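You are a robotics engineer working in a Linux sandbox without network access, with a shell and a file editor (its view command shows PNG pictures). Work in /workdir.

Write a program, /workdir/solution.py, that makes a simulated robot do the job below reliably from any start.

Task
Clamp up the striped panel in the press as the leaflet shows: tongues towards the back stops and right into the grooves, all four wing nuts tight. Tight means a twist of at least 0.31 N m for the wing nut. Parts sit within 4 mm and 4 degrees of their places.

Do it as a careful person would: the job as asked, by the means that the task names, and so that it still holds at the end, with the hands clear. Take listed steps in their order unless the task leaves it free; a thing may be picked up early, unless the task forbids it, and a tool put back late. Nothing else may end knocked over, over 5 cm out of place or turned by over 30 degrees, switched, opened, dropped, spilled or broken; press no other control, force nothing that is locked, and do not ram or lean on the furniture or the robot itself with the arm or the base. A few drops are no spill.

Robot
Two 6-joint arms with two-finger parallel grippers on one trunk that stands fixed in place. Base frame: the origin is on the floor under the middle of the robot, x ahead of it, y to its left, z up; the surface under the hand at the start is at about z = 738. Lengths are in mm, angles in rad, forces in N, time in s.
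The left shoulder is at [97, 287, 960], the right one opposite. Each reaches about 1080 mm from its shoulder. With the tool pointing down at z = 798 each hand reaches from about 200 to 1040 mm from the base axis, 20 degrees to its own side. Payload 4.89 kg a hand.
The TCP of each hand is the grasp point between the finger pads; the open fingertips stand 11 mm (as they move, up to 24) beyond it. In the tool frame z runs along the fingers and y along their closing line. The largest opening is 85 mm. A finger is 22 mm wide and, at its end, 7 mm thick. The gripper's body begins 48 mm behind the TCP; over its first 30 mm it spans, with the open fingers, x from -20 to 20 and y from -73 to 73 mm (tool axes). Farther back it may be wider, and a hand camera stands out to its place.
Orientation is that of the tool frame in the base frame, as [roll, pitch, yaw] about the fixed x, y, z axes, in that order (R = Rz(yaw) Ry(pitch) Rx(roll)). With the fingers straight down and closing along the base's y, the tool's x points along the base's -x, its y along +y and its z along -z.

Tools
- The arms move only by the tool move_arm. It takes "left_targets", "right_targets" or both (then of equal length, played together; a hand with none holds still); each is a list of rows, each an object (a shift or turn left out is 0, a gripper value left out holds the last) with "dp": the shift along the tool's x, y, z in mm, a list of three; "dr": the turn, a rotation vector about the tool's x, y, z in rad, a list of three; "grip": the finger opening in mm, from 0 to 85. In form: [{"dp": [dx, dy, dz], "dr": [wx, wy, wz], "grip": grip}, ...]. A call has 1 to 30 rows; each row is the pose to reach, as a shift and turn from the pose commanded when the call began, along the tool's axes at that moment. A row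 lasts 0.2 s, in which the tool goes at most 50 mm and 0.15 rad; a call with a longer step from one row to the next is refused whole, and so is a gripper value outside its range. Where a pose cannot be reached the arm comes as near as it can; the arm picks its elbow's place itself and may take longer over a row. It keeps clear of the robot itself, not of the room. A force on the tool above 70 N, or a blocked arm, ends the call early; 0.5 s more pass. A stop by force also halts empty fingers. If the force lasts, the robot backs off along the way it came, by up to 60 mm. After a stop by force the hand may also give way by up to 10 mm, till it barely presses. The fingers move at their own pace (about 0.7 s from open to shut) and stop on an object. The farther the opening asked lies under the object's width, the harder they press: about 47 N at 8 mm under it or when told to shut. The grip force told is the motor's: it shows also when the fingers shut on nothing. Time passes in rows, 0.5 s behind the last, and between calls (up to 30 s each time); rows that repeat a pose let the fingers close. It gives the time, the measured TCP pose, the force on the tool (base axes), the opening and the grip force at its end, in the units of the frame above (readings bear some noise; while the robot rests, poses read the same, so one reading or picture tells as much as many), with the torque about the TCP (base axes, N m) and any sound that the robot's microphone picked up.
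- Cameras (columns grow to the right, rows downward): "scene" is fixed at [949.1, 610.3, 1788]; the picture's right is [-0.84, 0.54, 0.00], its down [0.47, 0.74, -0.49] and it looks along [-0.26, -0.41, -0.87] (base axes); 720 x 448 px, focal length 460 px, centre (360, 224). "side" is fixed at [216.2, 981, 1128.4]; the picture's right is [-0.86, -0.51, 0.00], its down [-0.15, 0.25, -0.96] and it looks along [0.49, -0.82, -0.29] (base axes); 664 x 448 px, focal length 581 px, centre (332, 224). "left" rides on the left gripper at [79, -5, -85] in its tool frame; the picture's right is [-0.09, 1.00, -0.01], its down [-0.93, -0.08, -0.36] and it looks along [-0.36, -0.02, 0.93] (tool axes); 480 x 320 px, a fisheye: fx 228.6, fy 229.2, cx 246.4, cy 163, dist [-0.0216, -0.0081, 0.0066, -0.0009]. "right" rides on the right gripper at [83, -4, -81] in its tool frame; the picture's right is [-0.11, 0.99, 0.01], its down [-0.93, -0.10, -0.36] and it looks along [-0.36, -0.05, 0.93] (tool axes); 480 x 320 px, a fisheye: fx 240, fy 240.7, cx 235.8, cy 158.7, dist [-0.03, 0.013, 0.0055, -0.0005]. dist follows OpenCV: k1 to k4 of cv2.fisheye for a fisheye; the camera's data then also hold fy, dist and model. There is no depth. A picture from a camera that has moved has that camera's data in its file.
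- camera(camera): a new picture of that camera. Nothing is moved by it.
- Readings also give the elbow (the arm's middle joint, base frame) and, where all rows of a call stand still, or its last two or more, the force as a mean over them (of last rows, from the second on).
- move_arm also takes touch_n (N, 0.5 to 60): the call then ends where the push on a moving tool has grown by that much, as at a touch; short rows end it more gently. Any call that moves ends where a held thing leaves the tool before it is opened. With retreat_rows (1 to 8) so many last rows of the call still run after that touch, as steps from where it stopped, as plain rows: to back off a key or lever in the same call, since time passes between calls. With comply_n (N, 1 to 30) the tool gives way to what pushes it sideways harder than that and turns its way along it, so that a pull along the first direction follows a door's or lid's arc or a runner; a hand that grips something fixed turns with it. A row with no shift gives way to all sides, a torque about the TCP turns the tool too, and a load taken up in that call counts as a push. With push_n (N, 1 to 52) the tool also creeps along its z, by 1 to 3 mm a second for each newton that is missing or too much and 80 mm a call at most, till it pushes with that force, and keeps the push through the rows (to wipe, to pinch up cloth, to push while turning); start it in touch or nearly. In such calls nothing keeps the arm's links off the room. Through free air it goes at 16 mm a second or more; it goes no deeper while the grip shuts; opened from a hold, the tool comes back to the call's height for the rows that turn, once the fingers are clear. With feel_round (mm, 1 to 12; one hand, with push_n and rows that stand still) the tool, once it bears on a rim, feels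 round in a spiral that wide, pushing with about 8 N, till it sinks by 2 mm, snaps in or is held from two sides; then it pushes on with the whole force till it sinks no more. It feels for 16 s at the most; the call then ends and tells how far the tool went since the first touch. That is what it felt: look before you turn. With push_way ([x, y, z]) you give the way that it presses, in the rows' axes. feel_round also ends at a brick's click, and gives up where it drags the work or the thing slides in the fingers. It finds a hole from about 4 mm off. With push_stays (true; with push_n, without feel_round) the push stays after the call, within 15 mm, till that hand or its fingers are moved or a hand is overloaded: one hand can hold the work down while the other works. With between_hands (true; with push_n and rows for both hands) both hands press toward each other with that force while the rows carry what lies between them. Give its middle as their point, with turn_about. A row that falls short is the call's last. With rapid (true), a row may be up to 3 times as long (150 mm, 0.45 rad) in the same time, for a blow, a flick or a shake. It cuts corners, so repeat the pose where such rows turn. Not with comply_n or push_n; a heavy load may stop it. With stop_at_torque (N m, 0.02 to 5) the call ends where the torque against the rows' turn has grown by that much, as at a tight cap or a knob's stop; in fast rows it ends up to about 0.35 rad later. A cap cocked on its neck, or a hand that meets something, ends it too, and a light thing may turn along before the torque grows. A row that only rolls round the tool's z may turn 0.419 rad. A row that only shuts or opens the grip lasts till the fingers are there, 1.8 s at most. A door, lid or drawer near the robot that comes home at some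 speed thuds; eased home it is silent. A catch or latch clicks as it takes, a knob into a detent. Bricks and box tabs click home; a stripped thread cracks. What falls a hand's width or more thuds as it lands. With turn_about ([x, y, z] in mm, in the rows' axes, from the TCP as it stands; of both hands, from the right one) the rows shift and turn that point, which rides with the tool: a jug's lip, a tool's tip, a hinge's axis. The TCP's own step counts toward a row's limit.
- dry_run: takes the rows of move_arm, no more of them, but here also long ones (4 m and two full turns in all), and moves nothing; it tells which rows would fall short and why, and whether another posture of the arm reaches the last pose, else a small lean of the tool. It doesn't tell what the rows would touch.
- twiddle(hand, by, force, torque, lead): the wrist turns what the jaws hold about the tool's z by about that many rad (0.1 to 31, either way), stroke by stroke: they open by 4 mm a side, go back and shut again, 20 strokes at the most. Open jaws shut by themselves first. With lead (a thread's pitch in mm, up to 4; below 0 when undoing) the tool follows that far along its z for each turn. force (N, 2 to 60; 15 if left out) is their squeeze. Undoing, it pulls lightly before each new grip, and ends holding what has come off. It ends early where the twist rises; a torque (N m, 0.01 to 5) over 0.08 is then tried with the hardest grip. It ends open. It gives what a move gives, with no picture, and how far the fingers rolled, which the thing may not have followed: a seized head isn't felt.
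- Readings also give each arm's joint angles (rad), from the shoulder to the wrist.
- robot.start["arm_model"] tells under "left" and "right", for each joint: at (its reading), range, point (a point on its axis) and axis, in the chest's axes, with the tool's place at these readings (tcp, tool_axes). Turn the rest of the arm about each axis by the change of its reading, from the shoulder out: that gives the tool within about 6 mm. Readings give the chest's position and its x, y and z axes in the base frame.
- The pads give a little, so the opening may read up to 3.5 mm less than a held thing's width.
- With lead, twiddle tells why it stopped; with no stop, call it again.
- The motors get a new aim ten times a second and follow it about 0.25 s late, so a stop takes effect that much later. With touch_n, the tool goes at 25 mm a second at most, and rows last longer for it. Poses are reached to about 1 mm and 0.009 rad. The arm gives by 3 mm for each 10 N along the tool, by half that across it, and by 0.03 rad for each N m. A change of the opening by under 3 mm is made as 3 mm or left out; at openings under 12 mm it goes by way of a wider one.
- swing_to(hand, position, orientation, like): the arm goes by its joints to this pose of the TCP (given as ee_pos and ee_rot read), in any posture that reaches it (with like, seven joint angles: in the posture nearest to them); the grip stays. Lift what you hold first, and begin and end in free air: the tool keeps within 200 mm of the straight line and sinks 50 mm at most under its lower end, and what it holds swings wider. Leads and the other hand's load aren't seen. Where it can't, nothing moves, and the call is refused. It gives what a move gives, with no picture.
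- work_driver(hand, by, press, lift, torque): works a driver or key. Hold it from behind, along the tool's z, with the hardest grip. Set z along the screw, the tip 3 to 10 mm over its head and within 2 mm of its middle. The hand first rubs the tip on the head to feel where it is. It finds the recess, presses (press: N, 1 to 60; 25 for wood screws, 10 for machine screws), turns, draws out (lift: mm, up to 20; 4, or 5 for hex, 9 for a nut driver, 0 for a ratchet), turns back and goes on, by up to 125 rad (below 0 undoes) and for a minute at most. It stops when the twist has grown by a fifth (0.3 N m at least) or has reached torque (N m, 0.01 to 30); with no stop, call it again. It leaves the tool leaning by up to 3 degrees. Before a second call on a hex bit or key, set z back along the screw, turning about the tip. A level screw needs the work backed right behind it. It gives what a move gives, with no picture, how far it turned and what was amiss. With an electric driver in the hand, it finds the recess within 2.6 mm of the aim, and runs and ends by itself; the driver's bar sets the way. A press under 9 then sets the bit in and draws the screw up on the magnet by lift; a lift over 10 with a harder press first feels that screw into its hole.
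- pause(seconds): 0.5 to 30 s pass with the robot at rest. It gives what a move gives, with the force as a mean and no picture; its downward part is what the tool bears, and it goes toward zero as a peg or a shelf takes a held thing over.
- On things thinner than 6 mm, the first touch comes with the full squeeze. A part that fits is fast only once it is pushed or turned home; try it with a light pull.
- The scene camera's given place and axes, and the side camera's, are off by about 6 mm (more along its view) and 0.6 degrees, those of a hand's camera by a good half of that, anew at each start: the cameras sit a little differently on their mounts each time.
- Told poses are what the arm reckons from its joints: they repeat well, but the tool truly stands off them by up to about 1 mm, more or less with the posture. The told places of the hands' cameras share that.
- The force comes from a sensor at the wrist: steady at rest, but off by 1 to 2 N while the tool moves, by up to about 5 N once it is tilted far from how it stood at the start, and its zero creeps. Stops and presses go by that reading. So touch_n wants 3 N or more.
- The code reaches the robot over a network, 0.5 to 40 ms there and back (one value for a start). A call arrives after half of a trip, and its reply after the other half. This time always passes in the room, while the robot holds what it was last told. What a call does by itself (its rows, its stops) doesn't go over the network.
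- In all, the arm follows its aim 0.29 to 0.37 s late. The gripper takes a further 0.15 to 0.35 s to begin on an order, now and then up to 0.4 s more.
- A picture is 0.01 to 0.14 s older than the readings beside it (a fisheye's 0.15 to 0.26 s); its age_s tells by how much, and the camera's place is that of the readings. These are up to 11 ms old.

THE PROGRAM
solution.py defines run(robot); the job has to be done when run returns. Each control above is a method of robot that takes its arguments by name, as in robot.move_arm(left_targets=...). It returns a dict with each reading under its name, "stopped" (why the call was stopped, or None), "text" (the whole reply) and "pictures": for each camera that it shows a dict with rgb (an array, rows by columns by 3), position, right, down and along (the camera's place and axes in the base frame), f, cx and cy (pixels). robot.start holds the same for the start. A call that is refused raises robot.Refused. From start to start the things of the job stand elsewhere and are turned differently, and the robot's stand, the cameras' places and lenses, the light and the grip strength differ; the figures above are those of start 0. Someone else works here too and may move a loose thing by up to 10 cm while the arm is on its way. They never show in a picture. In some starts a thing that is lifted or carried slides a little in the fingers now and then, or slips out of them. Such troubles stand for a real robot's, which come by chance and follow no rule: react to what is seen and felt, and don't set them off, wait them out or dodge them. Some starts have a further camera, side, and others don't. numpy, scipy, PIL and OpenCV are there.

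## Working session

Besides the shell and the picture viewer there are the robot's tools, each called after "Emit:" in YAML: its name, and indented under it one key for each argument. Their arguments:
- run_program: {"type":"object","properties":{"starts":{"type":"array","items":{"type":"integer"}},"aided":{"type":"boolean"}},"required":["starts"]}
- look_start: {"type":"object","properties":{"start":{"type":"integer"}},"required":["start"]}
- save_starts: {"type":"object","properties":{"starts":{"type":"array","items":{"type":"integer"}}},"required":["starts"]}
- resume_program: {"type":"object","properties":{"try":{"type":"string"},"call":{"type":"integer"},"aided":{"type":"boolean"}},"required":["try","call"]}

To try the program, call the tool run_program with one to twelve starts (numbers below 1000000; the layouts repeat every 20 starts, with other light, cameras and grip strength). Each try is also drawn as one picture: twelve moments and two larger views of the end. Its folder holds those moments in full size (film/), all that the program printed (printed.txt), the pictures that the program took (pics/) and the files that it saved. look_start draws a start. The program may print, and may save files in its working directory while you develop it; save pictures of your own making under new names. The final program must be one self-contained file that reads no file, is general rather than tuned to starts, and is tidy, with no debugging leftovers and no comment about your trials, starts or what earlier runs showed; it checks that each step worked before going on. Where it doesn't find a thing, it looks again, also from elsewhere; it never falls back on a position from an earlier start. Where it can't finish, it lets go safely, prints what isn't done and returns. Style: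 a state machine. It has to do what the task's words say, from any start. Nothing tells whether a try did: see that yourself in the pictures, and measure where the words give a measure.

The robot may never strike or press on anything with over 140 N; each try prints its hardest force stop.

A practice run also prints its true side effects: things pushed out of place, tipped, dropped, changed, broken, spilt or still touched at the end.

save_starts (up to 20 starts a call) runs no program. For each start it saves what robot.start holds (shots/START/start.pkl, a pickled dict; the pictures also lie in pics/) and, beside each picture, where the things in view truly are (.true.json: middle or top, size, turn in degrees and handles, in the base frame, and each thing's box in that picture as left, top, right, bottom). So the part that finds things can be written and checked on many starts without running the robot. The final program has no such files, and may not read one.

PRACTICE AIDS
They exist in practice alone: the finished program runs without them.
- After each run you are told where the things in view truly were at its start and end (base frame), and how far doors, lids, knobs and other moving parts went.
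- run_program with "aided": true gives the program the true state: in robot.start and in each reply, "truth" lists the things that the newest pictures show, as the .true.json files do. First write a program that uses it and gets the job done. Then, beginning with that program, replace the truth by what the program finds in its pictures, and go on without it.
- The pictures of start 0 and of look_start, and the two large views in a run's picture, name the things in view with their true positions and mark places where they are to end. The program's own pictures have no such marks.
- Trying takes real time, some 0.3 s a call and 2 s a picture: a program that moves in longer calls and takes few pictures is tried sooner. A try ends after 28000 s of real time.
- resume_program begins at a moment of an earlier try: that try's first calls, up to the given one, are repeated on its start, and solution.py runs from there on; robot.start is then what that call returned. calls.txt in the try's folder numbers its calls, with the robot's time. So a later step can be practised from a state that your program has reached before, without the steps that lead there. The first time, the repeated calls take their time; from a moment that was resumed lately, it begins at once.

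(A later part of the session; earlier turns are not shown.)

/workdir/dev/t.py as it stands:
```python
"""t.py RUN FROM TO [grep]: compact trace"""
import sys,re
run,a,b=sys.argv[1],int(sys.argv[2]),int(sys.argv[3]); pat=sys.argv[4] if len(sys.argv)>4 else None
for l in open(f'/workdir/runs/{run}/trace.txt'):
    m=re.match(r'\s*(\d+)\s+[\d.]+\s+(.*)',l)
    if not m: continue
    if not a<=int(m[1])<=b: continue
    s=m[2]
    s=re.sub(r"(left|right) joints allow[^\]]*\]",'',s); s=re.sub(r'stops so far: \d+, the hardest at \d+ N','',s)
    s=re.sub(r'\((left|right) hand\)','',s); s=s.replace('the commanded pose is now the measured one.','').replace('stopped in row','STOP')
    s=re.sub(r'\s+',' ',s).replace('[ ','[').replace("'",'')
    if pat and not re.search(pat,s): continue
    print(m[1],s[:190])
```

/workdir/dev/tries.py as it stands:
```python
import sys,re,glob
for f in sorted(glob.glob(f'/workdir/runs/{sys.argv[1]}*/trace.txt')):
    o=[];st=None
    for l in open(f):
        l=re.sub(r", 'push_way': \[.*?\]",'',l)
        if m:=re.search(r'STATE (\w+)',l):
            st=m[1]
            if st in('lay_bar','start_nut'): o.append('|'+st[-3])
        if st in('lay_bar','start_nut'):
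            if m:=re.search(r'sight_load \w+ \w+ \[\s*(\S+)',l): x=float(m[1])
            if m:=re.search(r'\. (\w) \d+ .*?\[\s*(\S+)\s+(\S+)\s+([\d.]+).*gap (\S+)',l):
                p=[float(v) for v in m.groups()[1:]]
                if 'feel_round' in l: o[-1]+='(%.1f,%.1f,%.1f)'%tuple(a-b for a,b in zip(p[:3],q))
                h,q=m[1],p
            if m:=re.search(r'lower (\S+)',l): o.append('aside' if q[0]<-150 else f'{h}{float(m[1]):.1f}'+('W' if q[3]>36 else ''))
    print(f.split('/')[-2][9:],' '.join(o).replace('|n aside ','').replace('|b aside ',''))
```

Emit:
run_program:
  starts: [110,111,112,113,114,115,116,117,118,119,122]

```text
start 110: the program ran to its end; ended at 1913 s after 986 calls; force stops 0; side effects: none; picture: runs/035_start110/film.png
truly, at the start (base frame, mm): grooved pine stave middle [846.0, 383.0, 751.0], turned 164.0 degrees; walnut stave middle [699.0, 187.0, 751.0], turned -15.0 degrees; middle pine stave middle [785.0, 246.0, 751.0], turned -9.0 degrees; walnut stave middle [887.0, 492.0, 751.0], turned -22.0 degrees; tongued pine stave middle [802.0, 327.0, 751.0], turned -20.0 degrees; red clamp bar middle [632.0, -161.0, 752.0], turned -8.0 degrees; red clamp bar middle [683.0, -252.0, 752.0], turned -1.0 degrees; wing nut middle [658.0, -341.0, 752.0], turned -113.0 degrees; wing nut middle [735.0, -364.0, 752.0], turned -130.0 degrees; wing nut middle [548.0, -496.0, 752.0], turned -144.0 degrees; wing nut middle [772.0, -472.0, 752.0], turned 28.0 degrees
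truly, at the end (base frame, mm): grooved pine stave middle [806.0, -43.0, 788.0], turned -99.0 degrees; walnut stave middle [776.0, -39.0, 788.0], turned -99.0 degrees; middle pine stave middle [744.0, -33.0, 788.0], turned -99.0 degrees; walnut stave middle [711.0, -29.0, 788.0], turned -99.0 degrees; tongued pine stave middle [679.0, -23.0, 788.0], turned -99.0 degrees; red clamp bar middle [748.0, 48.0, 809.0], turned -8.0 degrees; red clamp bar middle [723.0, -114.0, 809.0], turned -8.0 degrees; wing nut middle [863.0, 32.0, 833.0], turned 79.0 degrees; wing nut middle [633.0, 66.0, 832.0], turned 1.0 degrees; wing nut middle [839.0, -131.0, 833.0], turned 141.0 degrees; wing nut middle [609.0, -97.0, 832.0], turned -175.0 degrees
[986] The panel is clamped up.

start 111: the program ran to its end; ended at 1798 s after 940 calls; force stops 0; side effects: none; picture: runs/035_start111/film.png
truly, at the start (base frame, mm): grooved pine stave middle [658.0, 370.0, 745.0], turned 179.0 degrees; walnut stave middle [557.0, 257.0, 745.0], turned -176.0 degrees; middle pine stave middle [628.0, 163.0, 745.0], turned -176.0 degrees; walnut stave middle [708.0, 465.0, 745.0], turned 170.0 degrees; tongued pine stave middle [730.0, 312.0, 745.0], turned -6.0 degrees; red clamp bar middle [532.0, -257.0, 746.0], turned -175.0 degrees; red clamp bar middle [471.0, -429.0, 746.0], turned 71.0 degrees; wing nut middle [738.0, -330.0, 747.0], turned 108.0 degrees; wing nut middle [769.0, -267.0, 747.0], turned 96.0 degrees; wing nut middle [797.0, -371.0, 747.0], turned 18.0 degrees; wing nut middle [711.0, -417.0, 747.0], turned 129.0 degrees
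truly, at the end (base frame, mm): grooved pine stave middle [741.0, -29.0, 779.0], turned -90.0 degrees; walnut stave middle [714.0, -29.0, 779.0], turned -90.0 degrees; middle pine stave middle [684.0, -29.0, 779.0], turned -90.0 degrees; walnut stave middle [654.0, -30.0, 779.0], turned -90.0 degrees; tongued pine stave middle [624.0, -30.0, 779.0], turned -90.0 degrees; red clamp bar middle [676.0, -105.0, 799.0], turned -179.0 degrees; red clamp bar middle [676.0, 45.0, 799.0], turned 0.0 degrees; wing nut middle [570.0, 45.0, 819.0], turned 14.0 degrees; wing nut middle [782.0, 46.0, 820.0], turned 101.0 degrees; wing nut middle [571.0, -105.0, 819.0], turned -31.0 degrees; wing nut middle [783.0, -104.0, 820.0], turned 76.0 degrees
[314] Trouble: the nut is not where it was seen.
[940] The panel is clamped up.

start 112: the program ran to its end; ended at 1747 s after 909 calls; force stops 0; side effects: none; picture: runs/035_start112/film.png
truly, at the start (base frame, mm): grooved pine stave middle [565.0, 374.0, 758.0], turned -166.0 degrees; walnut stave middle [606.0, 525.0, 758.0], turned -5.0 degrees; middle pine stave middle [693.0, 297.0, 758.0], turned 5.0 degrees; walnut stave middle [550.0, -130.0, 758.0], turned 174.0 degrees; tongued pine stave middle [696.0, -58.0, 758.0], turned -172.0 degrees; red clamp bar middle [673.0, 458.0, 759.0], turned 179.0 degrees; red clamp bar middle [555.0, 631.0, 759.0], turned -173.0 degrees; wing nut middle [508.0, -231.0, 760.0], turned -41.0 degrees; wing nut middle [584.0, -218.0, 760.0], turned 21.0 degrees; wing nut middle [562.0, -310.0, 760.0], turned -109.0 degrees; wing nut middle [626.0, -292.0, 760.0], turned 9.0 degrees
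truly, at the end (base frame, mm): grooved pine stave middle [723.0, 104.0, 795.0], turned -89.0 degrees; walnut stave middle [627.0, 102.0, 795.0], turned -89.0 degrees; middle pine stave middle [660.0, 103.0, 795.0], turned -89.0 degrees; walnut stave middle [693.0, 103.0, 795.0], turned -89.0 degrees; tongued pine stave middle [594.0, 101.0, 795.0], turned -89.0 degrees; red clamp bar middle [650.0, 185.0, 817.0], turned -178.0 degrees; red clamp bar middle [654.0, 20.0, 817.0], turned -179.0 degrees; wing nut middle [767.0, 187.0, 840.0], turned -51.0 degrees; wing nut middle [534.0, 182.0, 839.0], turned -149.0 degrees; wing nut middle [770.0, 22.0, 840.0], turned 159.0 degrees; wing nut middle [538.0, 17.0, 839.0], turned -145.0 degrees
[909] The panel is clamped up.

start 113: the program ran to its end; ended at 1715 s after 879 calls; force stops 2, the hardest at 70 N; side effects: none; picture: runs/035_start113/film.png
truly, at the start (base frame, mm): grooved pine stave middle [656.0, 511.0, 743.0], turned 168.0 degrees; walnut stave middle [704.0, 319.0, 743.0], turned -167.0 degrees; middle pine stave middle [712.0, 251.0, 743.0], turned 7.0 degrees; walnut stave middle [717.0, 175.0, 743.0], turned 10.0 degrees; tongued pine stave middle [703.0, 386.0, 743.0], turned -170.0 degrees; red clamp bar middle [695.0, -162.0, 744.0], turned 6.0 degrees; red clamp bar middle [662.0, -294.0, 744.0], turned -151.0 degrees; wing nut middle [829.0, -379.0, 744.0], turned 19.0 degrees; wing nut middle [860.0, -259.0, 744.0], turned -106.0 degrees; wing nut middle [763.0, -438.0, 744.0], turned 17.0 degrees; wing nut middle [790.0, -498.0, 744.0], turned -177.0 degrees
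truly, at the end (base frame, mm): grooved pine stave middle [811.0, 5.0, 779.0], turned -81.0 degrees; walnut stave middle [782.0, 1.0, 779.0], turned -81.0 degrees; middle pine stave middle [750.0, -5.0, 779.0], turned -81.0 degrees; walnut stave middle [717.0, -10.0, 779.0], turned -81.0 degrees; tongued pine stave middle [685.0, -14.0, 779.0], turned -81.0 degrees; red clamp bar middle [729.0, 74.0, 801.0], turned 9.0 degrees; red clamp bar middle [754.0, -87.0, 801.0], turned -171.0 degrees; wing nut middle [616.0, 57.0, 823.0], turned 63.0 degrees; wing nut middle [843.0, 93.0, 823.0], turned -45.0 degrees; wing nut middle [868.0, -68.0, 823.0], turned 152.0 degrees; wing nut middle [641.0, -104.0, 823.0], turned -80.0 degrees
[879] The panel is clamped up.

start 114: the program ran to its end; ended at 1750 s after 917 calls; force stops 0; side effects: none; picture: runs/035_start114/film.png
truly, at the start (base frame, mm): grooved pine stave middle [897.0, 491.0, 751.0], turned 160.0 degrees; walnut stave middle [905.0, 393.0, 751.0], turned 156.0 degrees; middle pine stave middle [894.0, 258.0, 751.0], turned 155.0 degrees; walnut stave middle [792.0, 216.0, 751.0], turned -19.0 degrees; tongued pine stave middle [766.0, 148.0, 751.0], turned 171.0 degrees; red clamp bar middle [578.0, -177.0, 752.0], turned -9.0 degrees; red clamp bar middle [662.0, -257.0, 752.0], turned -18.0 degrees; wing nut middle [406.0, -297.0, 752.0], turned 121.0 degrees; wing nut middle [479.0, -232.0, 752.0], turned 12.0 degrees; wing nut middle [425.0, -414.0, 752.0], turned 76.0 degrees; wing nut middle [486.0, -400.0, 752.0], turned 109.0 degrees
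truly, at the end (base frame, mm): grooved pine stave middle [790.0, -32.0, 785.0], turned -101.0 degrees; walnut stave middle [705.0, -15.0, 785.0], turned -101.0 degrees; middle pine stave middle [734.0, -21.0, 785.0], turned -101.0 degrees; walnut stave middle [763.0, -27.0, 785.0], turned -101.0 degrees; tongued pine stave middle [676.0, -9.0, 785.0], turned -101.0 degrees; red clamp bar middle [712.0, -93.0, 804.0], turned 168.0 degrees; red clamp bar middle [741.0, 54.0, 804.0], turned -11.0 degrees; wing nut middle [639.0, 74.0, 825.0], turned 34.0 degrees; wing nut middle [845.0, 33.0, 825.0], turned 131.0 degrees; wing nut middle [610.0, -72.0, 825.0], turned 113.0 degrees; wing nut middle [816.0, -113.0, 825.0], turned 86.0 degrees
[457] Trouble: the nut is not where it was seen.
[917] The panel is clamped up.

start 115: the program ran to its end; ended at 1677 s after 856 calls; force stops 0; side effects: none; picture: runs/035_start115/film.png
truly, at the start (base frame, mm): grooved pine stave middle [810.0, 441.0, 748.0], turned 169.0 degrees; walnut stave middle [668.0, 203.0, 748.0], turned -177.0 degrees; middle pine stave middle [745.0, 266.0, 748.0], turned 0.0 degrees; walnut stave middle [844.0, 326.0, 748.0], turned 0.0 degrees; tongued pine stave middle [732.0, 546.0, 748.0], turned -22.0 degrees; red clamp bar middle [637.0, -164.0, 749.0], turned 5.0 degrees; red clamp bar middle [643.0, -232.0, 749.0], turned 2.0 degrees; wing nut middle [553.0, -319.0, 750.0], turned 25.0 degrees; wing nut middle [745.0, -303.0, 750.0], turned -62.0 degrees; wing nut middle [702.0, -367.0, 750.0], turned -87.0 degrees; wing nut middle [859.0, -339.0, 750.0], turned -9.0 degrees
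truly, at the end (base frame, mm): grooved pine stave middle [785.0, -5.0, 787.0], turned -94.0 degrees; walnut stave middle [754.0, -2.0, 787.0], turned -94.0 degrees; middle pine stave middle [720.0, 0.0, 787.0], turned -94.0 degrees; walnut stave middle [686.0, 3.0, 787.0], turned -94.0 degrees; tongued pine stave middle [651.0, 6.0, 787.0], turned -95.0 degrees; red clamp bar middle [706.0, -84.0, 809.0], turned -4.0 degrees; red clamp bar middle [719.0, 86.0, 809.0], turned -4.0 degrees; wing nut middle [839.0, 77.0, 833.0], turned 119.0 degrees; wing nut middle [598.0, 95.0, 833.0], turned 169.0 degrees; wing nut middle [826.0, -94.0, 833.0], turned -63.0 degrees; wing nut middle [585.0, -75.0, 833.0], turned 31.0 degrees
[504] Trouble: the nut is not where it was seen.
[856] The panel is clamped up.

start 116: the program ran to its end; ended at 1916 s after 963 calls; force stops 0; side effects: none; picture: runs/035_start116/film.png
truly, at the start (base frame, mm): grooved pine stave middle [533.0, -524.0, 751.0], turned 2.0 degrees; walnut stave middle [833.0, 110.0, 751.0], turned -16.0 degrees; middle pine stave middle [536.0, -196.0, 751.0], turned 110.0 degrees; walnut stave middle [906.0, 292.0, 751.0], turned -19.0 degrees; tongued pine stave middle [816.0, 395.0, 751.0], turned 177.0 degrees; red clamp bar middle [885.0, 182.0, 752.0], turned 163.0 degrees; red clamp bar middle [961.0, 455.0, 752.0], turned 1.0 degrees; wing nut middle [687.0, -349.0, 753.0], turned -95.0 degrees; wing nut middle [877.0, -287.0, 753.0], turned -68.0 degrees; wing nut middle [588.0, -391.0, 753.0], turned 26.0 degrees; wing nut middle [749.0, -482.0, 753.0], turned -46.0 degrees
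truly, at the end (base frame, mm): grooved pine stave middle [837.0, -56.0, 786.0], turned -105.0 degrees; walnut stave middle [751.0, -33.0, 786.0], turned -105.0 degrees; middle pine stave middle [780.0, -41.0, 786.0], turned -105.0 degrees; walnut stave middle [810.0, -49.0, 786.0], turned -105.0 degrees; tongued pine stave middle [721.0, -25.0, 786.0], turned -105.0 degrees; red clamp bar middle [792.0, 35.0, 806.0], turned 166.0 degrees; red clamp bar middle [753.0, -114.0, 806.0], turned -15.0 degrees; wing nut middle [898.0, 8.0, 827.0], turned 125.0 degrees; wing nut middle [859.0, -141.0, 827.0], turned 108.0 degrees; wing nut middle [688.0, 62.0, 827.0], turned -142.0 degrees; wing nut middle [649.0, -86.0, 827.0], turned 126.0 degrees
[963] The panel is clamped up.

start 117: the program ran to its end; ended at 1795 s after 896 calls; force stops 0; side effects: none; picture: runs/035_start117/film.png
truly, at the start (base frame, mm): grooved pine stave middle [666.0, 467.0, 752.0], turned -179.0 degrees; walnut stave middle [539.0, -267.0, 752.0], turned -67.0 degrees; middle pine stave middle [744.0, -116.0, 752.0], turned -167.0 degrees; walnut stave middle [694.0, 410.0, 752.0], turned 2.0 degrees; tongued pine stave middle [604.0, 597.0, 752.0], turned 172.0 degrees; red clamp bar middle [664.0, 333.0, 753.0], turned -1.0 degrees; red clamp bar middle [739.0, 268.0, 753.0], turned -172.0 degrees; wing nut middle [733.0, -228.0, 753.0], turned -90.0 degrees; wing nut middle [844.0, -180.0, 753.0], turned -9.0 degrees; wing nut middle [650.0, -215.0, 753.0], turned -97.0 degrees; wing nut middle [882.0, -286.0, 753.0], turned -71.0 degrees
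truly, at the end (base frame, mm): grooved pine stave middle [774.0, 82.0, 790.0], turned -81.0 degrees; walnut stave middle [743.0, 77.0, 790.0], turned -81.0 degrees; middle pine stave middle [710.0, 72.0, 790.0], turned -81.0 degrees; walnut stave middle [676.0, 67.0, 790.0], turned -81.0 degrees; tongued pine stave middle [643.0, 62.0, 789.0], turned -81.0 degrees; red clamp bar middle [688.0, 154.0, 812.0], turned 9.0 degrees; red clamp bar middle [714.0, -14.0, 812.0], turned -171.0 degrees; wing nut middle [571.0, 136.0, 835.0], turned 58.0 degrees; wing nut middle [833.0, 5.0, 835.0], turned -18.0 degrees; wing nut middle [807.0, 173.0, 835.0], turned 134.0 degrees; wing nut middle [597.0, -31.0, 835.0], turned 51.0 degrees
[896] The panel is clamped up.

start 118: the program ran to its end; ended at 1922 s after 982 calls; force stops 0; side effects: none; picture: runs/035_start118/film.png
truly, at the start (base frame, mm): grooved pine stave middle [731.0, 427.0, 748.0], turned -169.0 degrees; walnut stave middle [753.0, 330.0, 748.0], turned 173.0 degrees; middle pine stave middle [693.0, 277.0, 748.0], turned 168.0 degrees; walnut stave middle [704.0, 605.0, 748.0], turned -180.0 degrees; tongued pine stave middle [573.0, -369.0, 748.0], turned -7.0 degrees; red clamp bar middle [660.0, -54.0, 749.0], turned -5.0 degrees; red clamp bar middle [692.0, 491.0, 749.0], turned -173.0 degrees; wing nut middle [642.0, -140.0, 749.0], turned -59.0 degrees; wing nut middle [684.0, -227.0, 749.0], turned -144.0 degrees; wing nut middle [636.0, -291.0, 749.0], turned 96.0 degrees; wing nut middle [870.0, -196.0, 749.0], turned -82.0 degrees
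truly, at the end (base frame, mm): grooved pine stave middle [769.0, 89.0, 783.0], turned -96.0 degrees; walnut stave middle [740.0, 93.0, 783.0], turned -96.0 degrees; middle pine stave middle [709.0, 96.0, 783.0], turned -96.0 degrees; walnut stave middle [678.0, 99.0, 783.0], turned -96.0 degrees; tongued pine stave middle [646.0, 103.0, 783.0], turned -96.0 degrees; red clamp bar middle [709.0, 175.0, 804.0], turned -6.0 degrees; red clamp bar middle [693.0, 18.0, 804.0], turned 174.0 degrees; wing nut middle [821.0, 163.0, 826.0], turned 12.0 degrees; wing nut middle [599.0, 186.0, 825.0], turned -108.0 degrees; wing nut middle [804.0, 6.0, 826.0], turned 163.0 degrees; wing nut middle [583.0, 30.0, 825.0], turned -28.0 degrees
[982] The panel is clamped up.

start 119: the program ran to its end; ended at 1561 s after 838 calls; force stops 0; side effects: none; picture: runs/035_start119/film.png
truly, at the start (base frame, mm): grooved pine stave middle [604.0, 234.0, 747.0], turned -168.0 degrees; walnut stave middle [691.0, -127.0, 747.0], turned 12.0 degrees; middle pine stave middle [619.0, 563.0, 747.0], turned 8.0 degrees; walnut stave middle [644.0, 321.0, 747.0], turned -174.0 degrees; tongued pine stave middle [711.0, 390.0, 747.0], turned 0.0 degrees; red clamp bar middle [721.0, 489.0, 748.0], turned 173.0 degrees; red clamp bar middle [703.0, -237.0, 748.0], turned -7.0 degrees; wing nut middle [606.0, -268.0, 748.0], turned -165.0 degrees; wing nut middle [694.0, -280.0, 748.0], turned -25.0 degrees; wing nut middle [676.0, -358.0, 748.0], turned 24.0 degrees; wing nut middle [767.0, -432.0, 748.0], turned 60.0 degrees
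truly, at the end (base frame, mm): grooved pine stave middle [769.0, 52.0, 783.0], turned -82.0 degrees; walnut stave middle [739.0, 48.0, 783.0], turned -82.0 degrees; middle pine stave middle [707.0, 44.0, 783.0], turned -82.0 degrees; walnut stave middle [675.0, 39.0, 783.0], turned -82.0 degrees; tongued pine stave middle [643.0, 35.0, 783.0], turned -82.0 degrees; red clamp bar middle [688.0, 122.0, 804.0], turned -172.0 degrees; red clamp bar middle [711.0, -38.0, 804.0], turned 9.0 degrees; wing nut middle [801.0, 139.0, 827.0], turned -167.0 degrees; wing nut middle [574.0, 106.0, 827.0], turned 48.0 degrees; wing nut middle [825.0, -21.0, 827.0], turned -10.0 degrees; wing nut middle [598.0, -55.0, 827.0], turned -32.0 degrees
[838] The panel is clamped up.

start 122: the program ran to its end; ended at 1556 s after 848 calls; force stops 0; side effects: none; picture: runs/035_start122/film.png
truly, at the start (base frame, mm): grooved pine stave middle [812.0, -209.0, 752.0], turned 9.0 degrees; walnut stave middle [711.0, 487.0, 752.0], turned 164.0 degrees; middle pine stave middle [733.0, 344.0, 752.0], turned -2.0 degrees; walnut stave middle [776.0, 596.0, 752.0], turned 5.0 degrees; tongued pine stave middle [773.0, -90.0, 752.0], turned 179.0 degrees; red clamp bar middle [746.0, 289.0, 753.0], turned -2.0 degrees; red clamp bar middle [635.0, 405.0, 753.0], turned 1.0 degrees; wing nut middle [679.0, -300.0, 754.0], turned -66.0 degrees; wing nut middle [757.0, -268.0, 754.0], turned -23.0 degrees; wing nut middle [627.0, -234.0, 754.0], turned -18.0 degrees; wing nut middle [796.0, -358.0, 754.0], turned -176.0 degrees
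truly, at the end (base frame, mm): grooved pine stave middle [793.0, 71.0, 791.0], turned -92.0 degrees; walnut stave middle [761.0, 72.0, 791.0], turned -92.0 degrees; middle pine stave middle [727.0, 74.0, 791.0], turned -92.0 degrees; walnut stave middle [693.0, 75.0, 791.0], turned -92.0 degrees; tongued pine stave middle [658.0, 76.0, 791.0], turned -92.0 degrees; red clamp bar middle [722.0, 160.0, 813.0], turned -2.0 degrees; red clamp bar middle [715.0, -11.0, 813.0], turned -2.0 degrees; wing nut middle [601.0, 164.0, 837.0], turned -127.0 degrees; wing nut middle [837.0, -16.0, 837.0], turned -20.0 degrees; wing nut middle [843.0, 155.0, 837.0], turned -54.0 degrees; wing nut middle [595.0, -8.0, 837.0], turned -121.0 degrees
[848] The panel is clamped up.
```

```bash
cd /workdir; cp -r src bak/src_035; cat dev/drift.py | head -30; python3 dev/drift.py 035 | cut -c1-260; python3 dev/drift.py 034 | cut -c1-260; grep -n "force" runs/035_start113/trace.txt | cut -c1-260 | head; python3 dev/tries.py 035
```

```text
import sys,re,glob,numpy as np
for f in sorted(sum((glob.glob(f'/workdir/runs/{p}*/trace.txt') for p in sys.argv[1:]),[])):
    o=[];st=None;P=[]
    for l in open(f):
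        if m:=re.search(r'STATE (\w+)',l): st=m[1]
        if m:=re.search(r'calibrate.*?, ([\d.]+)\)?, array',l.replace('np.float64(','')): sc=float(m[1])/260
        if st!='tighten': continue
        if m:=re.search(r'\. (\w) (\d+) (\{.*?\})? *\[(.*?)\] F \[(.*?)\] Tz (\S+) gap (\S+)',l):
            p,F,g=np.array(m[4].split(),float),np.array(m[5].split(),float),float(m[7])
            if g>40: P=[]
            else: P.append((p,F,g))
        if (m:=re.search(r'stroke (\w)\w+ (\w)\w+ adv (\S+) .* twist (\S+)',l)) and float(m[4])>0.3 and float(m[3])>0.25:
            o.append('%s%s:%.1f/%.0fmm/%.0fN/g%.0f'%(m[1],m[2],float(m[3]),max(np.linalg.norm(p-P[0][0]) for p,_,_ in P),max(np.linalg.norm(F) for _,F,_ in P),max(g for *_,g in P)))
    print(f.split('/')[-2][9:],'s%.2f'%sc,' '.join(o))
110 s1.03 fl:1.4/0mm/1N/g26 bl:0.3/2mm/3N/g26 fl:0.8/0mm/2N/g28 bl:0.3/2mm/3N/g26 fr:0.9/1mm/2N/g26 fr:1.1/1mm/3N/g26
111 s0.93 fl:2.1/1mm/2N/g26 fl:0.4/1mm/4N/g28 fr:2.2/1mm/4N/g26 fr:0.4/1mm/5N/g27 br:0.3/3mm/4N/g26
112 s1.03 fl:1.7/0mm/2N/g26 fl:0.7/1mm/3N/g34 fr:1.7/1mm/1N/g28 fr:0.9/2mm/6N/g33
113 s1.01 fl:1.3/1mm/3N/g26 fl:1.3/1mm/4N/g27 fr:1.1/1mm/2N/g26 fr:0.9/1mm/3N/g26
114 s0.93 fl:2.2/1mm/4N/g26 fl:0.7/0mm/2N/g26 bl:0.5/2mm/5N/g28 fr:0.6/1mm/3N/g26 br:0.7/1mm/4N/g26 fr:0.4/2mm/3N/g27 br:0.7/2mm/6N/g27
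115 s1.06 fl:1.0/0mm/2N/g25 fl:0.9/1mm/4N/g27 fr:0.5/0mm/3N/g26 fr:0.4/1mm/3N/g26 br:0.4/2mm/5N/g26
116 s0.96 fl:2.5/1mm/4N/g26 fl:0.3/1mm/2N/g28 fr:0.3/1mm/3N/g25 br:1.0/1mm/4N/g26 fr:0.5/0mm/2N/g26 br:0.6/1mm/4N/g27
117 s1.06 fl:1.8/1mm/2N/g26 fl:0.8/1mm/3N/g30 fr:1.8/0mm/2N/g26 fr:0.3/2mm/3N/g26
118 s0.98 fl:1.4/1mm/3N/g26 fl:1.2/1mm/6N/g27 fr:1.5/0mm/3N/g26 fr:0.4/1mm/5N/g28
119 s1.01 fl:2.1/1mm/2N/g33 fl:0.8/1mm/2N/g30 fr:1.5/1mm/4N/g29
122 s1.07 fl:1.8/1mm/2N/g26 fl:0.5/0mm/3N/g26 fr:1.0/0mm/2N/g25 fr:0.9/1mm/4N/g26
100 s1.02 fl:1.9/1mm/4N/g26 fl:0.8/1mm/2N/g26 br:1.6/2mm/3N/g26 br:0.5/1mm/4N/g27
101 s0.97 fl:1.5/1mm/2N/g26 fl:1.2/1mm/5N/g26 br:1.0/1mm/4N/g26 fr:0.3/1mm/4N/g26 br:0.5/1mm/6N/g28
102 s1.07 
103 s1.06 fl:1.9/0mm/2N/g26 fl:0.8/1mm/5N/g28 fr:1.6/0mm/3N/g26 fr:0.6/0mm/5N/g27
104 s0.96 fl:1.9/3mm/10N/g26 fl:0.5/1mm/4N/g29 bl:0.5/3mm/2N/g28 fr:1.7/1mm/6N/g26 fr:0.6/0mm/2N/g30 br:0.4/8mm/16N/g27
105 s1.04 fl:2.0/2mm/4N/g26 fr:1.7/2mm/5N/g26
106 s0.94 fl:0.5/0mm/1N/g25 bl:1.1/1mm/5N/g26 bl:0.6/2mm/3N/g26 br:1.4/1mm/5N/g26 fr:0.3/1mm/3N/g27
107 s1.05 fl:1.6/1mm/4N/g27 bl:0.3/2mm/3N/g27 fr:0.3/1mm/2N/g26 br:0.8/2mm/2N/g25 br:0.4/1mm/3N/g26
108 s0.96 fl:0.7/1mm/2N/g26 bl:0.5/2mm/3N/g26 fl:0.4/1mm/2N/g26 bl:0.7/1mm/2N/g28 fr:0.9/1mm/2N/g26 fr:0.8/1mm/5N/g27 br:0.3/1mm/3N/g27
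109 s1.00 fl:0.7/0mm/2N/g26 bl:0.6/1mm/2N/g26 bl:0.8/2mm/4N/g27 fr:0.7/1mm/2N/g26 fr:0.5/2mm/2N/g27
102:  96  201.1    . l 12 {'touch_n': 5} [21.47 26.06 63.61] F [-0.9 -0.4  1.1] Tz 0.01 gap 32.4 stopped in row 12 (left hand): the force on the tool changed by as much as was asked; the commanded pose now l
105:  98  204.4    . l 11 {'touch_n': 4} [20.72 34.17 64.21] F [ 0.2 -1.2 -0.4] Tz -0.01 gap 32.4 stopped in row 9 (left hand): the force on the tool changed by as much as was asked; the commanded pose now li
112: 104  216.7    . l 16 {'touch_n': 22} [41.67  0.53 61.71] F [-2.1 -0.3 -0.2] Tz -0.01 gap 0.0 stopped in row 14 (left hand): the force on the tool changed by as much as was asked; the commanded pose now l
137: 124  246.9    . l 12 {'touch_n': 5} [ 14.99 -40.64  62.61] F [-0.9  0.6  0.2] Tz -0.03 gap 37.4 stopped in row 12 (left hand): the force on the tool changed by as much as was asked; the commanded pose now l
140: 126  250.1    . l 11 {'touch_n': 4} [ 15.01 -32.75  63.51] F [-0.3 -0.6 -0.9] Tz -0.01 gap 37.4 stopped in row 9 (left hand): the force on the tool changed by as much as was asked; the commanded pose now li
147: 132  262.4    . l 16 {'touch_n': 22} [ 9.34  0.22 61.41] F [-1.8  0.2 -0.1] Tz 0.0 gap 0.0 stopped in row 15 (left hand): the force on the tool changed by as much as was asked; the commanded pose now l
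172: 152  296.9    . l 13 {'touch_n': 5} [-16.97  25.49  63.21] F [-0.8  0.7  0.3] Tz 0.0 gap 37.4 stopped in row 13 (left hand): the force on the tool changed by as much as was asked; the commanded pose now l
175: 154  300.1    . l 11 {'touch_n': 4} [-17.63  33.59  63.61] F [ 0.5 -0.8 -0.9] Tz -0.07 gap 37.4 stopped in row 9 (left hand): the force on the tool changed by as much as was asked; the commanded pose now li
182: 160  311.8    . l 16 {'touch_n': 22} [-23.35   0.27  62.31] F [-2.6  0.9 -0.3] Tz -0.02 gap 0.0 stopped in row 15 (left hand): the force on the tool changed by as much as was asked; the commanded pose now l
204: 176  344.1    . l 19 {'touch_n': 5} [-282.03   94.27   25.41] F [-0.3  0.5  1.1] Tz -0.01 gap 37.4 stopped in row 17 (left hand): the force on the tool changed by as much as was asked; the commanded pose now l
110 |b r-1.5 |b r-0.3 |n l0.8(-0.3,0.1,-0.1) |n r0.5(-0.2,-0.1,-0.1) |n r0.5(-0.5,-0.1,-0.2) |n r1.1(-0.1,-0.0,0.0)
111 |b r25.6 r-1.2 |b r-1.6 |n |n r-0.2(-0.3,-0.1,0.0) |n r0.6(-0.3,-0.2,0.0) |n r0.9(-0.2,0.0,0.0) |n r0.4(-0.1,0.1,-0.1)
112 |b l-1.0 |b l-1.1 |n l-0.3(0.2,-0.1,-0.1) |n r-0.6(-0.1,-0.1,-0.1) |n r-0.6(0.1,0.1,0.0) |n r-0.6(-0.2,-0.1,-0.1)
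113 |b r-1.7 |b l-1.3 |n l-0.9(-0.6,0.3,0.1) |n r0.2(0.5,0.2,-1.7) |n r-1.3(-0.6,-0.3,0.2) r-1.3(-0.8,-0.3,0.3) r-1.8(0.0,0.0,0.0) |n r-1.0(5.2,-2.7,1.5) r-1.2(-0.2,-0.1,0.0)
114 |b l-1.4 |b l-1.9 |n r0.1(-0.7,-0.5,-1.1) |n r-1.4(-0.0,-0.3,-0.2) |n |n r-1.2(-0.4,-0.4,0.2) r-1.2(0.0,0.0,-0.1) |n r-1.2(-0.2,-0.1,0.0)
115 |b r0.2 |b r0.1 |n l-0.9(-0.3,-0.2,-0.1) |n r-1.4(-0.6,-0.2,-0.1) |n r-1.3(-0.8,-0.1,0.2) |n |n r-0.9(0.1,0.3,-0.6)
116 |b l-0.6 |b l-1.2 |n r0.2(-0.6,-0.9,1.0) |n r0.5(-0.1,-0.3,0.1) |n r1.1(-0.1,-0.0,-0.1) |n r0.9(-0.1,-0.1,0.0)
117 |b l-1.5 |b r-1.2 |n l-0.5(-0.2,0.0,0.0) |n r-1.0(-0.3,-0.5,0.1) r-1.0(-0.1,-0.1,-0.1) |n r-0.7(-0.6,-0.3,0.1) r-0.8(-0.8,-0.3,-0.3) |n r0.2(0.1,-0.1,-1.4)
118 |b l-2.1 |b r5.7 |n l0.8(0.2,-0.4,0.1) l0.4(0.3,0.5,-0.9) |n r1.2(-0.1,-0.0,-0.1) |n r1.4(-0.5,-0.2,0.0) |n r0.9(-0.1,-0.0,0.0)
119 |b l-1.9 |b l-1.7 |n l-1.1(-0.1,0.0,-0.2) |n r0.3(-1.1,-0.7,-1.8) |n r-0.9(0.2,0.2,-0.1) |n r-0.7(0.2,0.2,-0.2)
122 |b l-1.7 |b l-2.1 |n l-1.1(-0.1,-0.0,0.0) |n r-1.8(0.0,0.1,0.0) |n r-1.6(-0.1,0.0,0.0) |n r0.6(-0.1,-0.5,-2.0) r-1.4(-0.1,0.0,0.0)
```

```bash
cd /workdir; grep -hE "stopped" runs/035_start113/trace.txt | grep -vE "changed by as much|torque grew" | cut -c1-250 | head; python3 dev/t.py 035_start113 430 570 | grep -vE "stop_at_torque|stroke|gap (2[34]|5[5-8])" | cut -c1-150 | head -90
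```

```text
 359  707.6    . l 2 {'push_n': 6, 'feel_round': 4, 'push_way': [-0.003414172153371991, -0.0025968969683463805, 0.9999907997349989]} [113.8   81.86 111.31] F [ 0.9  0.3 -0.4] Tz -0.01 gap 19.1 the left tool went since the first touch: [-0.9, 0.5, 0.1
 423  818.3    . r 7 {'touch_n': 3} [-116.76   80.57  112.31] F [ 2.2  1.4 -0.7] Tz -0.01 gap 19.1 stopped in row 5 (right hand): the force on the tool passed its limit at 70 N (the readings are from after the
 491  949.5    . r 2 {'push_n': 6, 'feel_round': 4, 'push_way': [0.022645349342014454, 0.0018727414940253825, 0.9997418071644671]} [112.16 -82.05 111.41] F [ 1.4  1.4 -0.7] Tz -0.01 gap 19.1 the right tool went since the first touch: [-0.8, -0.1, 0.2
 498  964.1    . r 2 {'push_n': 6, 'feel_round': 4, 'push_way': [0.03509719459833268, 0.0028925928650605183, 0.9993797175437592]} [111.78 -81.89 111.51] F [1.5 0.8 0.2] Tz 0.0 gap 19.1 the right tool went since the first touch: [-0.9, -0.6, 0.2] stop
 505  979.8    . r 2 {'push_n': 6, 'feel_round': 4, 'push_way': [0.06102895691548702, 0.00140174919299481, 0.998135011667764]} [111.81 -81.69 110.71] F [ 0.1 -0.3 -0.5] Tz -0.01 gap 19.1 the right tool went since the first touch: [-0.1, 0.0, 0.0] sto
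 569 1085.6    . r 8 {'touch_n': 3} [-114.88  -81.47  111.51] F [ 5.   1.5 -5.4] Tz -0.02 gap 19.1 stopped in row 6 (right hand): the force on the tool passed its limit at 70 N (the readings are from after the
471 STATE start_nut
471 best_grasp nut right [0. 0. 26.06] [0. 0. -1.] play 12.0 room 4.0
472 . r 16 [-44.82 -430.88 113.21] F [0.5 0.4 -0.3] Tz 0.0 gap 84.6 
473 . r 4 [-45.21 -430.12 115.31] F [0.4 0.4 -0.8] Tz 0.0 gap 84.6 
474 best_fit [-47.05 -430.21 -0.32] 16.9 sup 0.95 moved [-1.39 0.53 0. ]
475 . r 1 [-45.32 -430.2 115.21] F [0.3 0.2 -0.9] Tz -0.02 gap 31.6 
476 . r 7 [-47.3 -429.89 56.71] F [0.5 0.1 0.4] Tz -0.01 gap 31.2 
477 best_fit [-47.78 -430.28 -0.32] 17.6 sup 0.87 moved [-0.72 0.02 0. ]
478 . r 8 {touch_n: 8} [-48.51 -429.9 26.31] F [0.3 0.4 0.3] Tz 0.0 gap 31.2 
479 . r 2 [-48.41 -429.92 26.41] F [0.4 0.5 0.3] Tz -0.01 gap 31.2 
480 best_fit [-48.57 -430.49 -0.32] 18.2 sup 0.85 moved [-0.8 -0.09 0. ]
481 . r 2 [-48.41 -429.92 26.41] F [0.4 0.6 0.5] Tz -0.01 gap 19.1 
482 . r 3 [-48.41 -429.92 85.81] F [0.3 0.1 -0.7] Tz -0.01 gap 19.1 
483 . r 13 [112.16 -80.13 129.81] F [0. 0.1 -0.6] Tz -0.01 gap 19.1 
484 . r 4 [114.35 -80.98 130.91] F [0.4 -0.1 -0.5] Tz 0.0 gap 19.1 
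485 best_fit [113.98 -80.97 104.19] 15.3 sup 0.86 moved [-0.19 0.01 0. ]
485 sight_load nut None [0.17 0.02 26.73] slid [0.13 0.02 -0. ] mrad [-2. 23. -3.]
486 . r 3 [113.96 -81.52 119.41] F [0.1 0.5 -0.3] Tz 0.0 gap 19.1 
487 . r 2 [113.96 -81.52 119.41] F [0.3 0.5 -0.2] Tz 0.0 gap 19.1 
488 . r 2 [113.96 -81.52 119.41] F [0.3 0.5 -0.3] Tz 0.0 gap 19.1 
489 . r 2 [113.41 -81.84 119.21] F [0.1 0.6 -0.1] Tz -0.01 gap 19.1 
490 . r 8 {touch_n: 3} [112.72 -81.73 111.21] F [0.5 0.6 -3.4] Tz 0.0 gap 19.1 STOP 6 : the force on the tool changed by as much as was asked; the com
490 lower -1.32
491 . r 2 {push_n: 6, feel_round: 4, push_way: [0.022645349342014454, 0.0018727414940253825, 0.9997418071644671]} [112.16 -82.05 111.41] F [1.4 1.4 -0
492 . r 8 [112.25 -80.85 111.61] F [2.4 3.5 -0.2] Tz 0.0 gap 19.1 
493 . r 6 {touch_n: 4} [111.88 -81.9 118.81] F [0.5 0.2 -0.9] Tz -0.03 gap 19.1 
494 . r 8 [112.68 -81.32 130.91] F [0.4 0.4 -0.7] Tz -0.02 gap 19.1 
495 best_fit [112.55 -81.19 104.19] 14.8 sup 0.92 moved [-0.55 0.08 0. ]
495 sight_load nut None [0.58 0.1 26.72] slid [0.41 0.08 -0.01] mrad [-1. 12. -4.]
496 . r 3 [113.48 -81.35 119.31] F [0.5 -0.1 -0.3] Tz 0.0 gap 19.1 
497 . r 8 {touch_n: 3} [112.63 -81.62 111.21] F [-0.7 -0.3 -3.2] Tz 0.0 gap 19.1 STOP 6 : the force on the tool changed by as much as was asked; the c
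497 lower -1.31
498 . r 2 {push_n: 6, feel_round: 4, push_way: [0.03509719459833268, 0.0028925928650605183, 0.9993797175437592]} [111.78 -81.89 111.51] F [1.5 0.8 0.2
499 . r 8 [112.11 -80.42 111.51] F [2.2 2.5 -0.7] Tz -0.02 gap 19.1 
500 . r 6 {touch_n: 4} [111.04 -81.47 118.51] F [0.2 -0.1 -0.9] Tz -0.03 gap 19.1 
501 . r 8 [112.71 -81.12 130.61] F [0. 0.1 -0.3] Tz -0.02 gap 19.1 
502 best_fit [113.81 -81.01 104.03] 14.7 sup 0.76 moved [0.74 0.02 0.14]
502 sight_load nut None [-0.09 0.16 26.74] slid [-0.68 0.06 0.02] mrad [2. 26. 2.]
503 . r 3 [112.3 -81.16 118.71] F [-0.2 0.4 -0.9] Tz -0.01 gap 19.1 
504 . r 8 {touch_n: 3} [111.81 -81.69 110.71] F [1.5 0.1 -0.3] Tz -0.01 gap 19.1 STOP 7 : the force on the tool changed by as much as was asked; the c
504 lower -1.78
505 . r 2 {push_n: 6, feel_round: 4, push_way: [0.06102895691548702, 0.00140174919299481, 0.998135011667764]} [111.81 -81.69 110.71] F [0.1 -0.3 -0.5]
506 . r 8 [112.24 -80.24 110.31] F [0.4 0.5 -0.4] Tz 0.02 gap 19.1 
507 . r 6 {touch_n: 4} [112.24 -80.24 110.31] F [-1.1 0.5 -0.8] Tz 0.01 gap 19.1 STOP 4 : the force on the tool changed by as much as was asked; the c
508 . r 1 [112.24 -80.24 110.41] F [0.3 0.1 -0.3] Tz -0.01 gap 33.5 
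508 STATE run_down
552 STATE start_nut
552 best_grasp nut right [0. 0. 26.06] [0. 0. -1.] play 12.0 room 4.0
553 . r 14 [-29.06 -494.48 115.61] F [0.7 0.3 -0.1] Tz 0.0 gap 84.6 
554 best_fit [-29.22 -493.48 -0.32] 3.6 sup 0.95 moved [-0.35 0.33 0. ]
555 . r 1 [-29.06 -494.48 115.71] F [0.9 0.2 -0.3] Tz 0.01 gap 31.2 
556 . r 7 [-28.94 -494.4 56.71] F [0. 0.3 -0.2] Tz -0.02 gap 31.2 
557 best_fit [-29.81 -493.68 -0.32] 4.0 sup 0.92 moved [-0.55 -0.25 0. ]
558 . r 8 {touch_n: 8} [-29.24 -494.35 26.31] F [0.6 0.2 -0.3] Tz -0.01 gap 30.8 
559 . r 2 [-29.34 -494.34 26.31] F [0.6 0. 0. ] Tz -0.01 gap 30.8 
560 best_fit [-30.46 -493.61 -0.32] 4.8 sup 0.83 moved [-0.65 0.01 0. ]
561 . r 2 [-29.24 -494.35 26.41] F [0.4 -0.2 -0.2] Tz 0.0 gap 19.1 
562 . r 3 [-30.07 -493.82 86.31] F [0.3 0.2 -0.9] Tz -0.02 gap 19.1 
563 . r 14 [-112.85 -81.48 131.31] F [0.8 -0.1 -0.9] Tz -0.02 gap 19.1 
564 best_fit [-114.61 -82.15 104.58] 17.0 sup 0.82 moved [-0.67 -0.4 -0. ]
564 sight_load nut None [1.66 -0.39 26.73] slid [0.51 -0.39 -0. ] mrad [-4. 4. -0.]
565 . r 3 [-113.93 -81.92 119.51] F [0.4 0.5 -0.6] Tz -0.02 gap 19.1 
566 . r 2 [-113.17 -80.92 119.51] F [0.4 0.4 -0.4] Tz -0.02 gap 19.1 
567 . r 2 [-113.99 -81.6 119.11] F [0.5 0.5 -0.7] Tz 0.0 gap 19.1 
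568 . r 2 [-113.97 -81.51 119.11] F [0.3 0.4 -1. ] Tz 0.0 gap 19.1 
569 . r 8 {touch_n: 3} [-114.88 -81.47 111.51] F [5. 1.5 -5.4] Tz -0.02 gap 19.1 STOP 6 : the force on the tool passed its limit at 70 N (the readings
569 lower -1.03
570 . r 2 {push_n: 6, feel_round: 4, push_way: [0.004999979166692708, 0.0015926330083668473, 0.9999862317694346]} [-109.64 -84.21 113.01] F [2.9 2.9 6
```

```bash
cd /workdir; grep -c "passed its limit" runs/0[123]*/trace.txt | grep -v ":0"; grep -h "passed its limit" runs/0[123]*/trace.txt | cut -c1-190; grep -E "^ (42[2-7]|569|57[0-9]|58[01]) " runs/035_start113/trace.txt | sed -E "s/, 'push_way': \[[^]]*\]//" | cut -c1-260
```

```text
runs/016_start0/trace.txt:20
runs/035_start113/trace.txt:2
 536  917.2    . l 3  [-114.06   81.46  126.82] F [-3.8  2.  24.1] Tz -0.04 gap 28.7 left joints allow a turn about the tool's z of: [2.618, -3.316] stops so far: 1, the hardest at 82 N stop
 536  917.2 PRINT Trouble: the left arm was stopped: stopped in row 3 (left hand): the force on the tool passed its limit at 82 N (the readings are from after the stop); the commanded pose i
 619 1090.5    . l 3  [-114.16   81.56  113.62] F [ 4.1 -0.5 -1.3] Tz 0.03 gap 43.2 left joints allow a turn about the tool's z of: [3.316, -2.618] stops so far: 2, the hardest at 86 N stopp
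 619 1090.5 PRINT Trouble: the left arm was stopped: stopped in row 3 (left hand): the force on the tool passed its limit at 86 N (the readings are from after the stop); the commanded pose i
 620 1091.8    . l 3  [-114.76   81.47  114.52] F [ 5.2 -1.5 -3.2] Tz 0.01 gap 43.2 left joints allow a turn about the tool's z of: [3.316, -2.618] stops so far: 3, the hardest at 86 N stopp
 620 1091.8 PRINT Trouble: the left arm was stopped: stopped in row 3 (left hand): the force on the tool passed its limit at 85 N (the readings are from after the stop); the commanded pose i
 621 1093.0    . l 3  [-114.96   81.57  126.82] F [1.8 0.1 9.4] Tz 0.06 gap 24.1 left joints allow a turn about the tool's z of: [3.316, -2.618] stops so far: 4, the hardest at 148 N stopped
 621 1093.0 PRINT Trouble: the left arm was stopped: stopped in row 3 (left hand): the force on the tool passed its limit at 148 N (the readings are from after the stop); the commanded pose 
 673 1193.7    . l 3  [-114.66   81.87  113.52] F [ 5.6 -1.8 -2.8] Tz -0.03 gap 43.2 left joints allow a turn about the tool's z of: [3.142, -2.793] stops so far: 5, the hardest at 148 N sto
 673 1193.7 PRINT Trouble: the left arm was stopped: stopped in row 3 (left hand): the force on the tool passed its limit at 86 N (the readings are from after the stop); the commanded pose i
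 674 1195.0    . l 3  [-114.86   81.67  114.92] F [ 5.  -1.6 -1.9] Tz -0.02 gap 43.2 left joints allow a turn about the tool's z of: [3.142, -2.793] stops so far: 6, the hardest at 148 N sto
 674 1195.0 PRINT Trouble: the left arm was stopped: stopped in row 3 (left hand): the force on the tool passed its limit at 85 N (the readings are from after the stop); the commanded pose i
 675 1196.2    . l 3  [-115.56   81.68  126.52] F [4.2 0.5 5. ] Tz 0.06 gap 24.4 left joints allow a turn about the tool's z of: [3.142, -2.793] stops so far: 7, the hardest at 148 N stopped
 675 1196.2 PRINT Trouble: the left arm was stopped: stopped in row 3 (left hand): the force on the tool passed its limit at 123 N (the readings are from after the stop); the commanded pose 
 727 1295.3    . l 3  [-114.96   81.47  113.82] F [ 2.2 -2.7 -0.9] Tz 0.01 gap 43.2 left joints allow a turn about the tool's z of: [3.491, -2.618] stops so far: 8, the hardest at 148 N stop
 727 1295.3 PRINT Trouble: the left arm was stopped: stopped in row 3 (left hand): the force on the tool passed its limit at 87 N (the readings are from after the stop); the commanded pose i
 728 1296.6    . l 3  [-114.96   81.47  114.22] F [ 6.7 -1.  -4.5] Tz 0.01 gap 43.2 left joints allow a turn about the tool's z of: [3.491, -2.618] stops so far: 9, the hardest at 148 N stop
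 728 1296.6 PRINT Trouble: the left arm was stopped: stopped in row 3 (left hand): the force on the tool passed its limit at 85 N (the readings are from after the stop); the commanded pose i
 729 1297.9    . l 3  [-115.36   81.38  115.62] F [ 5.1 -1.5 -2.2] Tz -0.01 gap 43.2 left joints allow a turn about the tool's z of: [3.491, -2.618] stops so far: 10, the hardest at 148 N st
 729 1297.9 PRINT Trouble: the left arm was stopped: stopped in row 3 (left hand): the force on the tool passed its limit at 85 N (the readings are from after the stop); the commanded pose i
 423  818.3    . r 7 {'touch_n': 3} [-116.76   80.57  112.31] F [ 2.2  1.4 -0.7] Tz -0.01 gap 19.1 stopped in row 5 (right hand): the force on the tool passed its limit at 70 N (the readings
 569 1085.6    . r 8 {'touch_n': 3} [-114.88  -81.47  111.51] F [ 5.   1.5 -5.4] Tz -0.02 gap 19.1 stopped in row 6 (right hand): the force on the tool passed its limit at 70 N (the readings
 422  816.8    . r 3  [-115.36   81.16  117.71] F [ 0.4  0.7 -0.8] Tz 0.0 gap 19.1 
 423  818.3    . r 7 {'touch_n': 3} [-116.76   80.57  112.31] F [ 2.2  1.4 -0.7] Tz -0.01 gap 19.1 stopped in row 5 (right hand): the force on the tool passed its limit at 70 N (the readings are from after the
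 423  818.3 lower 0.18
 424  835.8    . r 2 {'push_n': 6, 'feel_round': 4} [-116.22   80.79  110.61] F [-1.3 -2.6  0.2] Tz 0.0 gap 19.1 the right tool went since the first touch: [0.1, 0.0, -0.1]
 425  838.1    . r 8  [-116.28   81.1   110.51] F [ 2.9  3.5 -3.4] Tz 0.02 gap 19.1 
 426  838.8    . r 6 {'touch_n': 4} [-116.28   81.1   110.51] F [ 3.2  4.7 -3.7] Tz 0.0 gap 19.1 stopped in row 1 (right hand): the force on the tool changed by as much as was asked; the commanded pose now l
 427  840.1    . r 1  [-116.28   81.1   110.61] F [ 0.3  0.2 -0.6] Tz -0.01 gap 32.8 
 427  840.1 STATE run_down
 569 1085.6    . r 8 {'touch_n': 3} [-114.88  -81.47  111.51] F [ 5.   1.5 -5.4] Tz -0.02 gap 19.1 stopped in row 6 (right hand): the force on the tool passed its limit at 70 N (the readings are from after the
 569 1085.6 lower -1.03
 570 1102.9    . r 2 {'push_n': 6, 'feel_round': 4} [-109.64  -84.21  113.01] F [2.9 2.9 6.3] Tz -0.01 gap 19.1 the right tool went since the first touch: [5.5, -1.7, 1.4]
 571 1105.2    . r 8  [-110.66  -86.88  112.81] F [0.3 0.3 7.4] Tz 0.02 gap 19.1 
 572 1107.1    . r 6 {'touch_n': 4} [-111.2   -87.1   117.31] F [ 0.3  0.7 -1. ] Tz -0.01 gap 19.1 
 573 1109.5    . r 8  [-114.05  -81.39  127.71] F [ 0.5 -0.5 -1.1] Tz -0.02 gap 19.1 
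 574 1111.0    . r 4  [-113.34  -80.69  130.51] F [ 0.8  0.2 -0.9] Tz -0.01 gap 19.1 
 575 1111.0    best_fit [-115.42  -81.21  103.77] 17.5 sup 0.66 moved [-0.65  0.32 -0.  ]
 575 1111.0 sight_load nut None [ 2.19 -0.07 26.73] slid [ 0.53  0.33 -0.  ] mrad [-1. -6. -6.]
 576 1112.4    . r 3  [-112.59  -81.11  119.01] F [ 0.6 -0.4 -0.2] Tz 0.0 gap 19.1 
 577 1113.5    . r 2  [-112.5   -81.13  119.11] F [ 0.7 -0.2 -0.6] Tz 0.01 gap 19.1 
 578 1114.6    . r 2  [-113.11  -81.84  118.71] F [ 0.1 -0.2 -0.5] Tz 0.01 gap 19.1 
 579 1115.8    . r 2  [-114.02  -81.19  118.91] F [ 0.7 -0.1 -0.4] Tz 0.0 gap 19.1 
 580 1117.5    . r 8 {'touch_n': 3} [-114.72  -81.79  111.31] F [ 0.9 -0.2 -0.6] Tz -0.02 gap 19.1 stopped in row 6 (right hand): the force on the tool changed by as much as was asked; the commanded pose now l
 580 1117.5 lower -1.22
 581 1134.8    . r 2 {'push_n': 6, 'feel_round': 4} [-114.94  -81.86  111.31] F [-8.3 -8.6  7.2] Tz 0.03 gap 19.1 the right tool went since the first touch: [-0.3, -0.2, 0.0]
```

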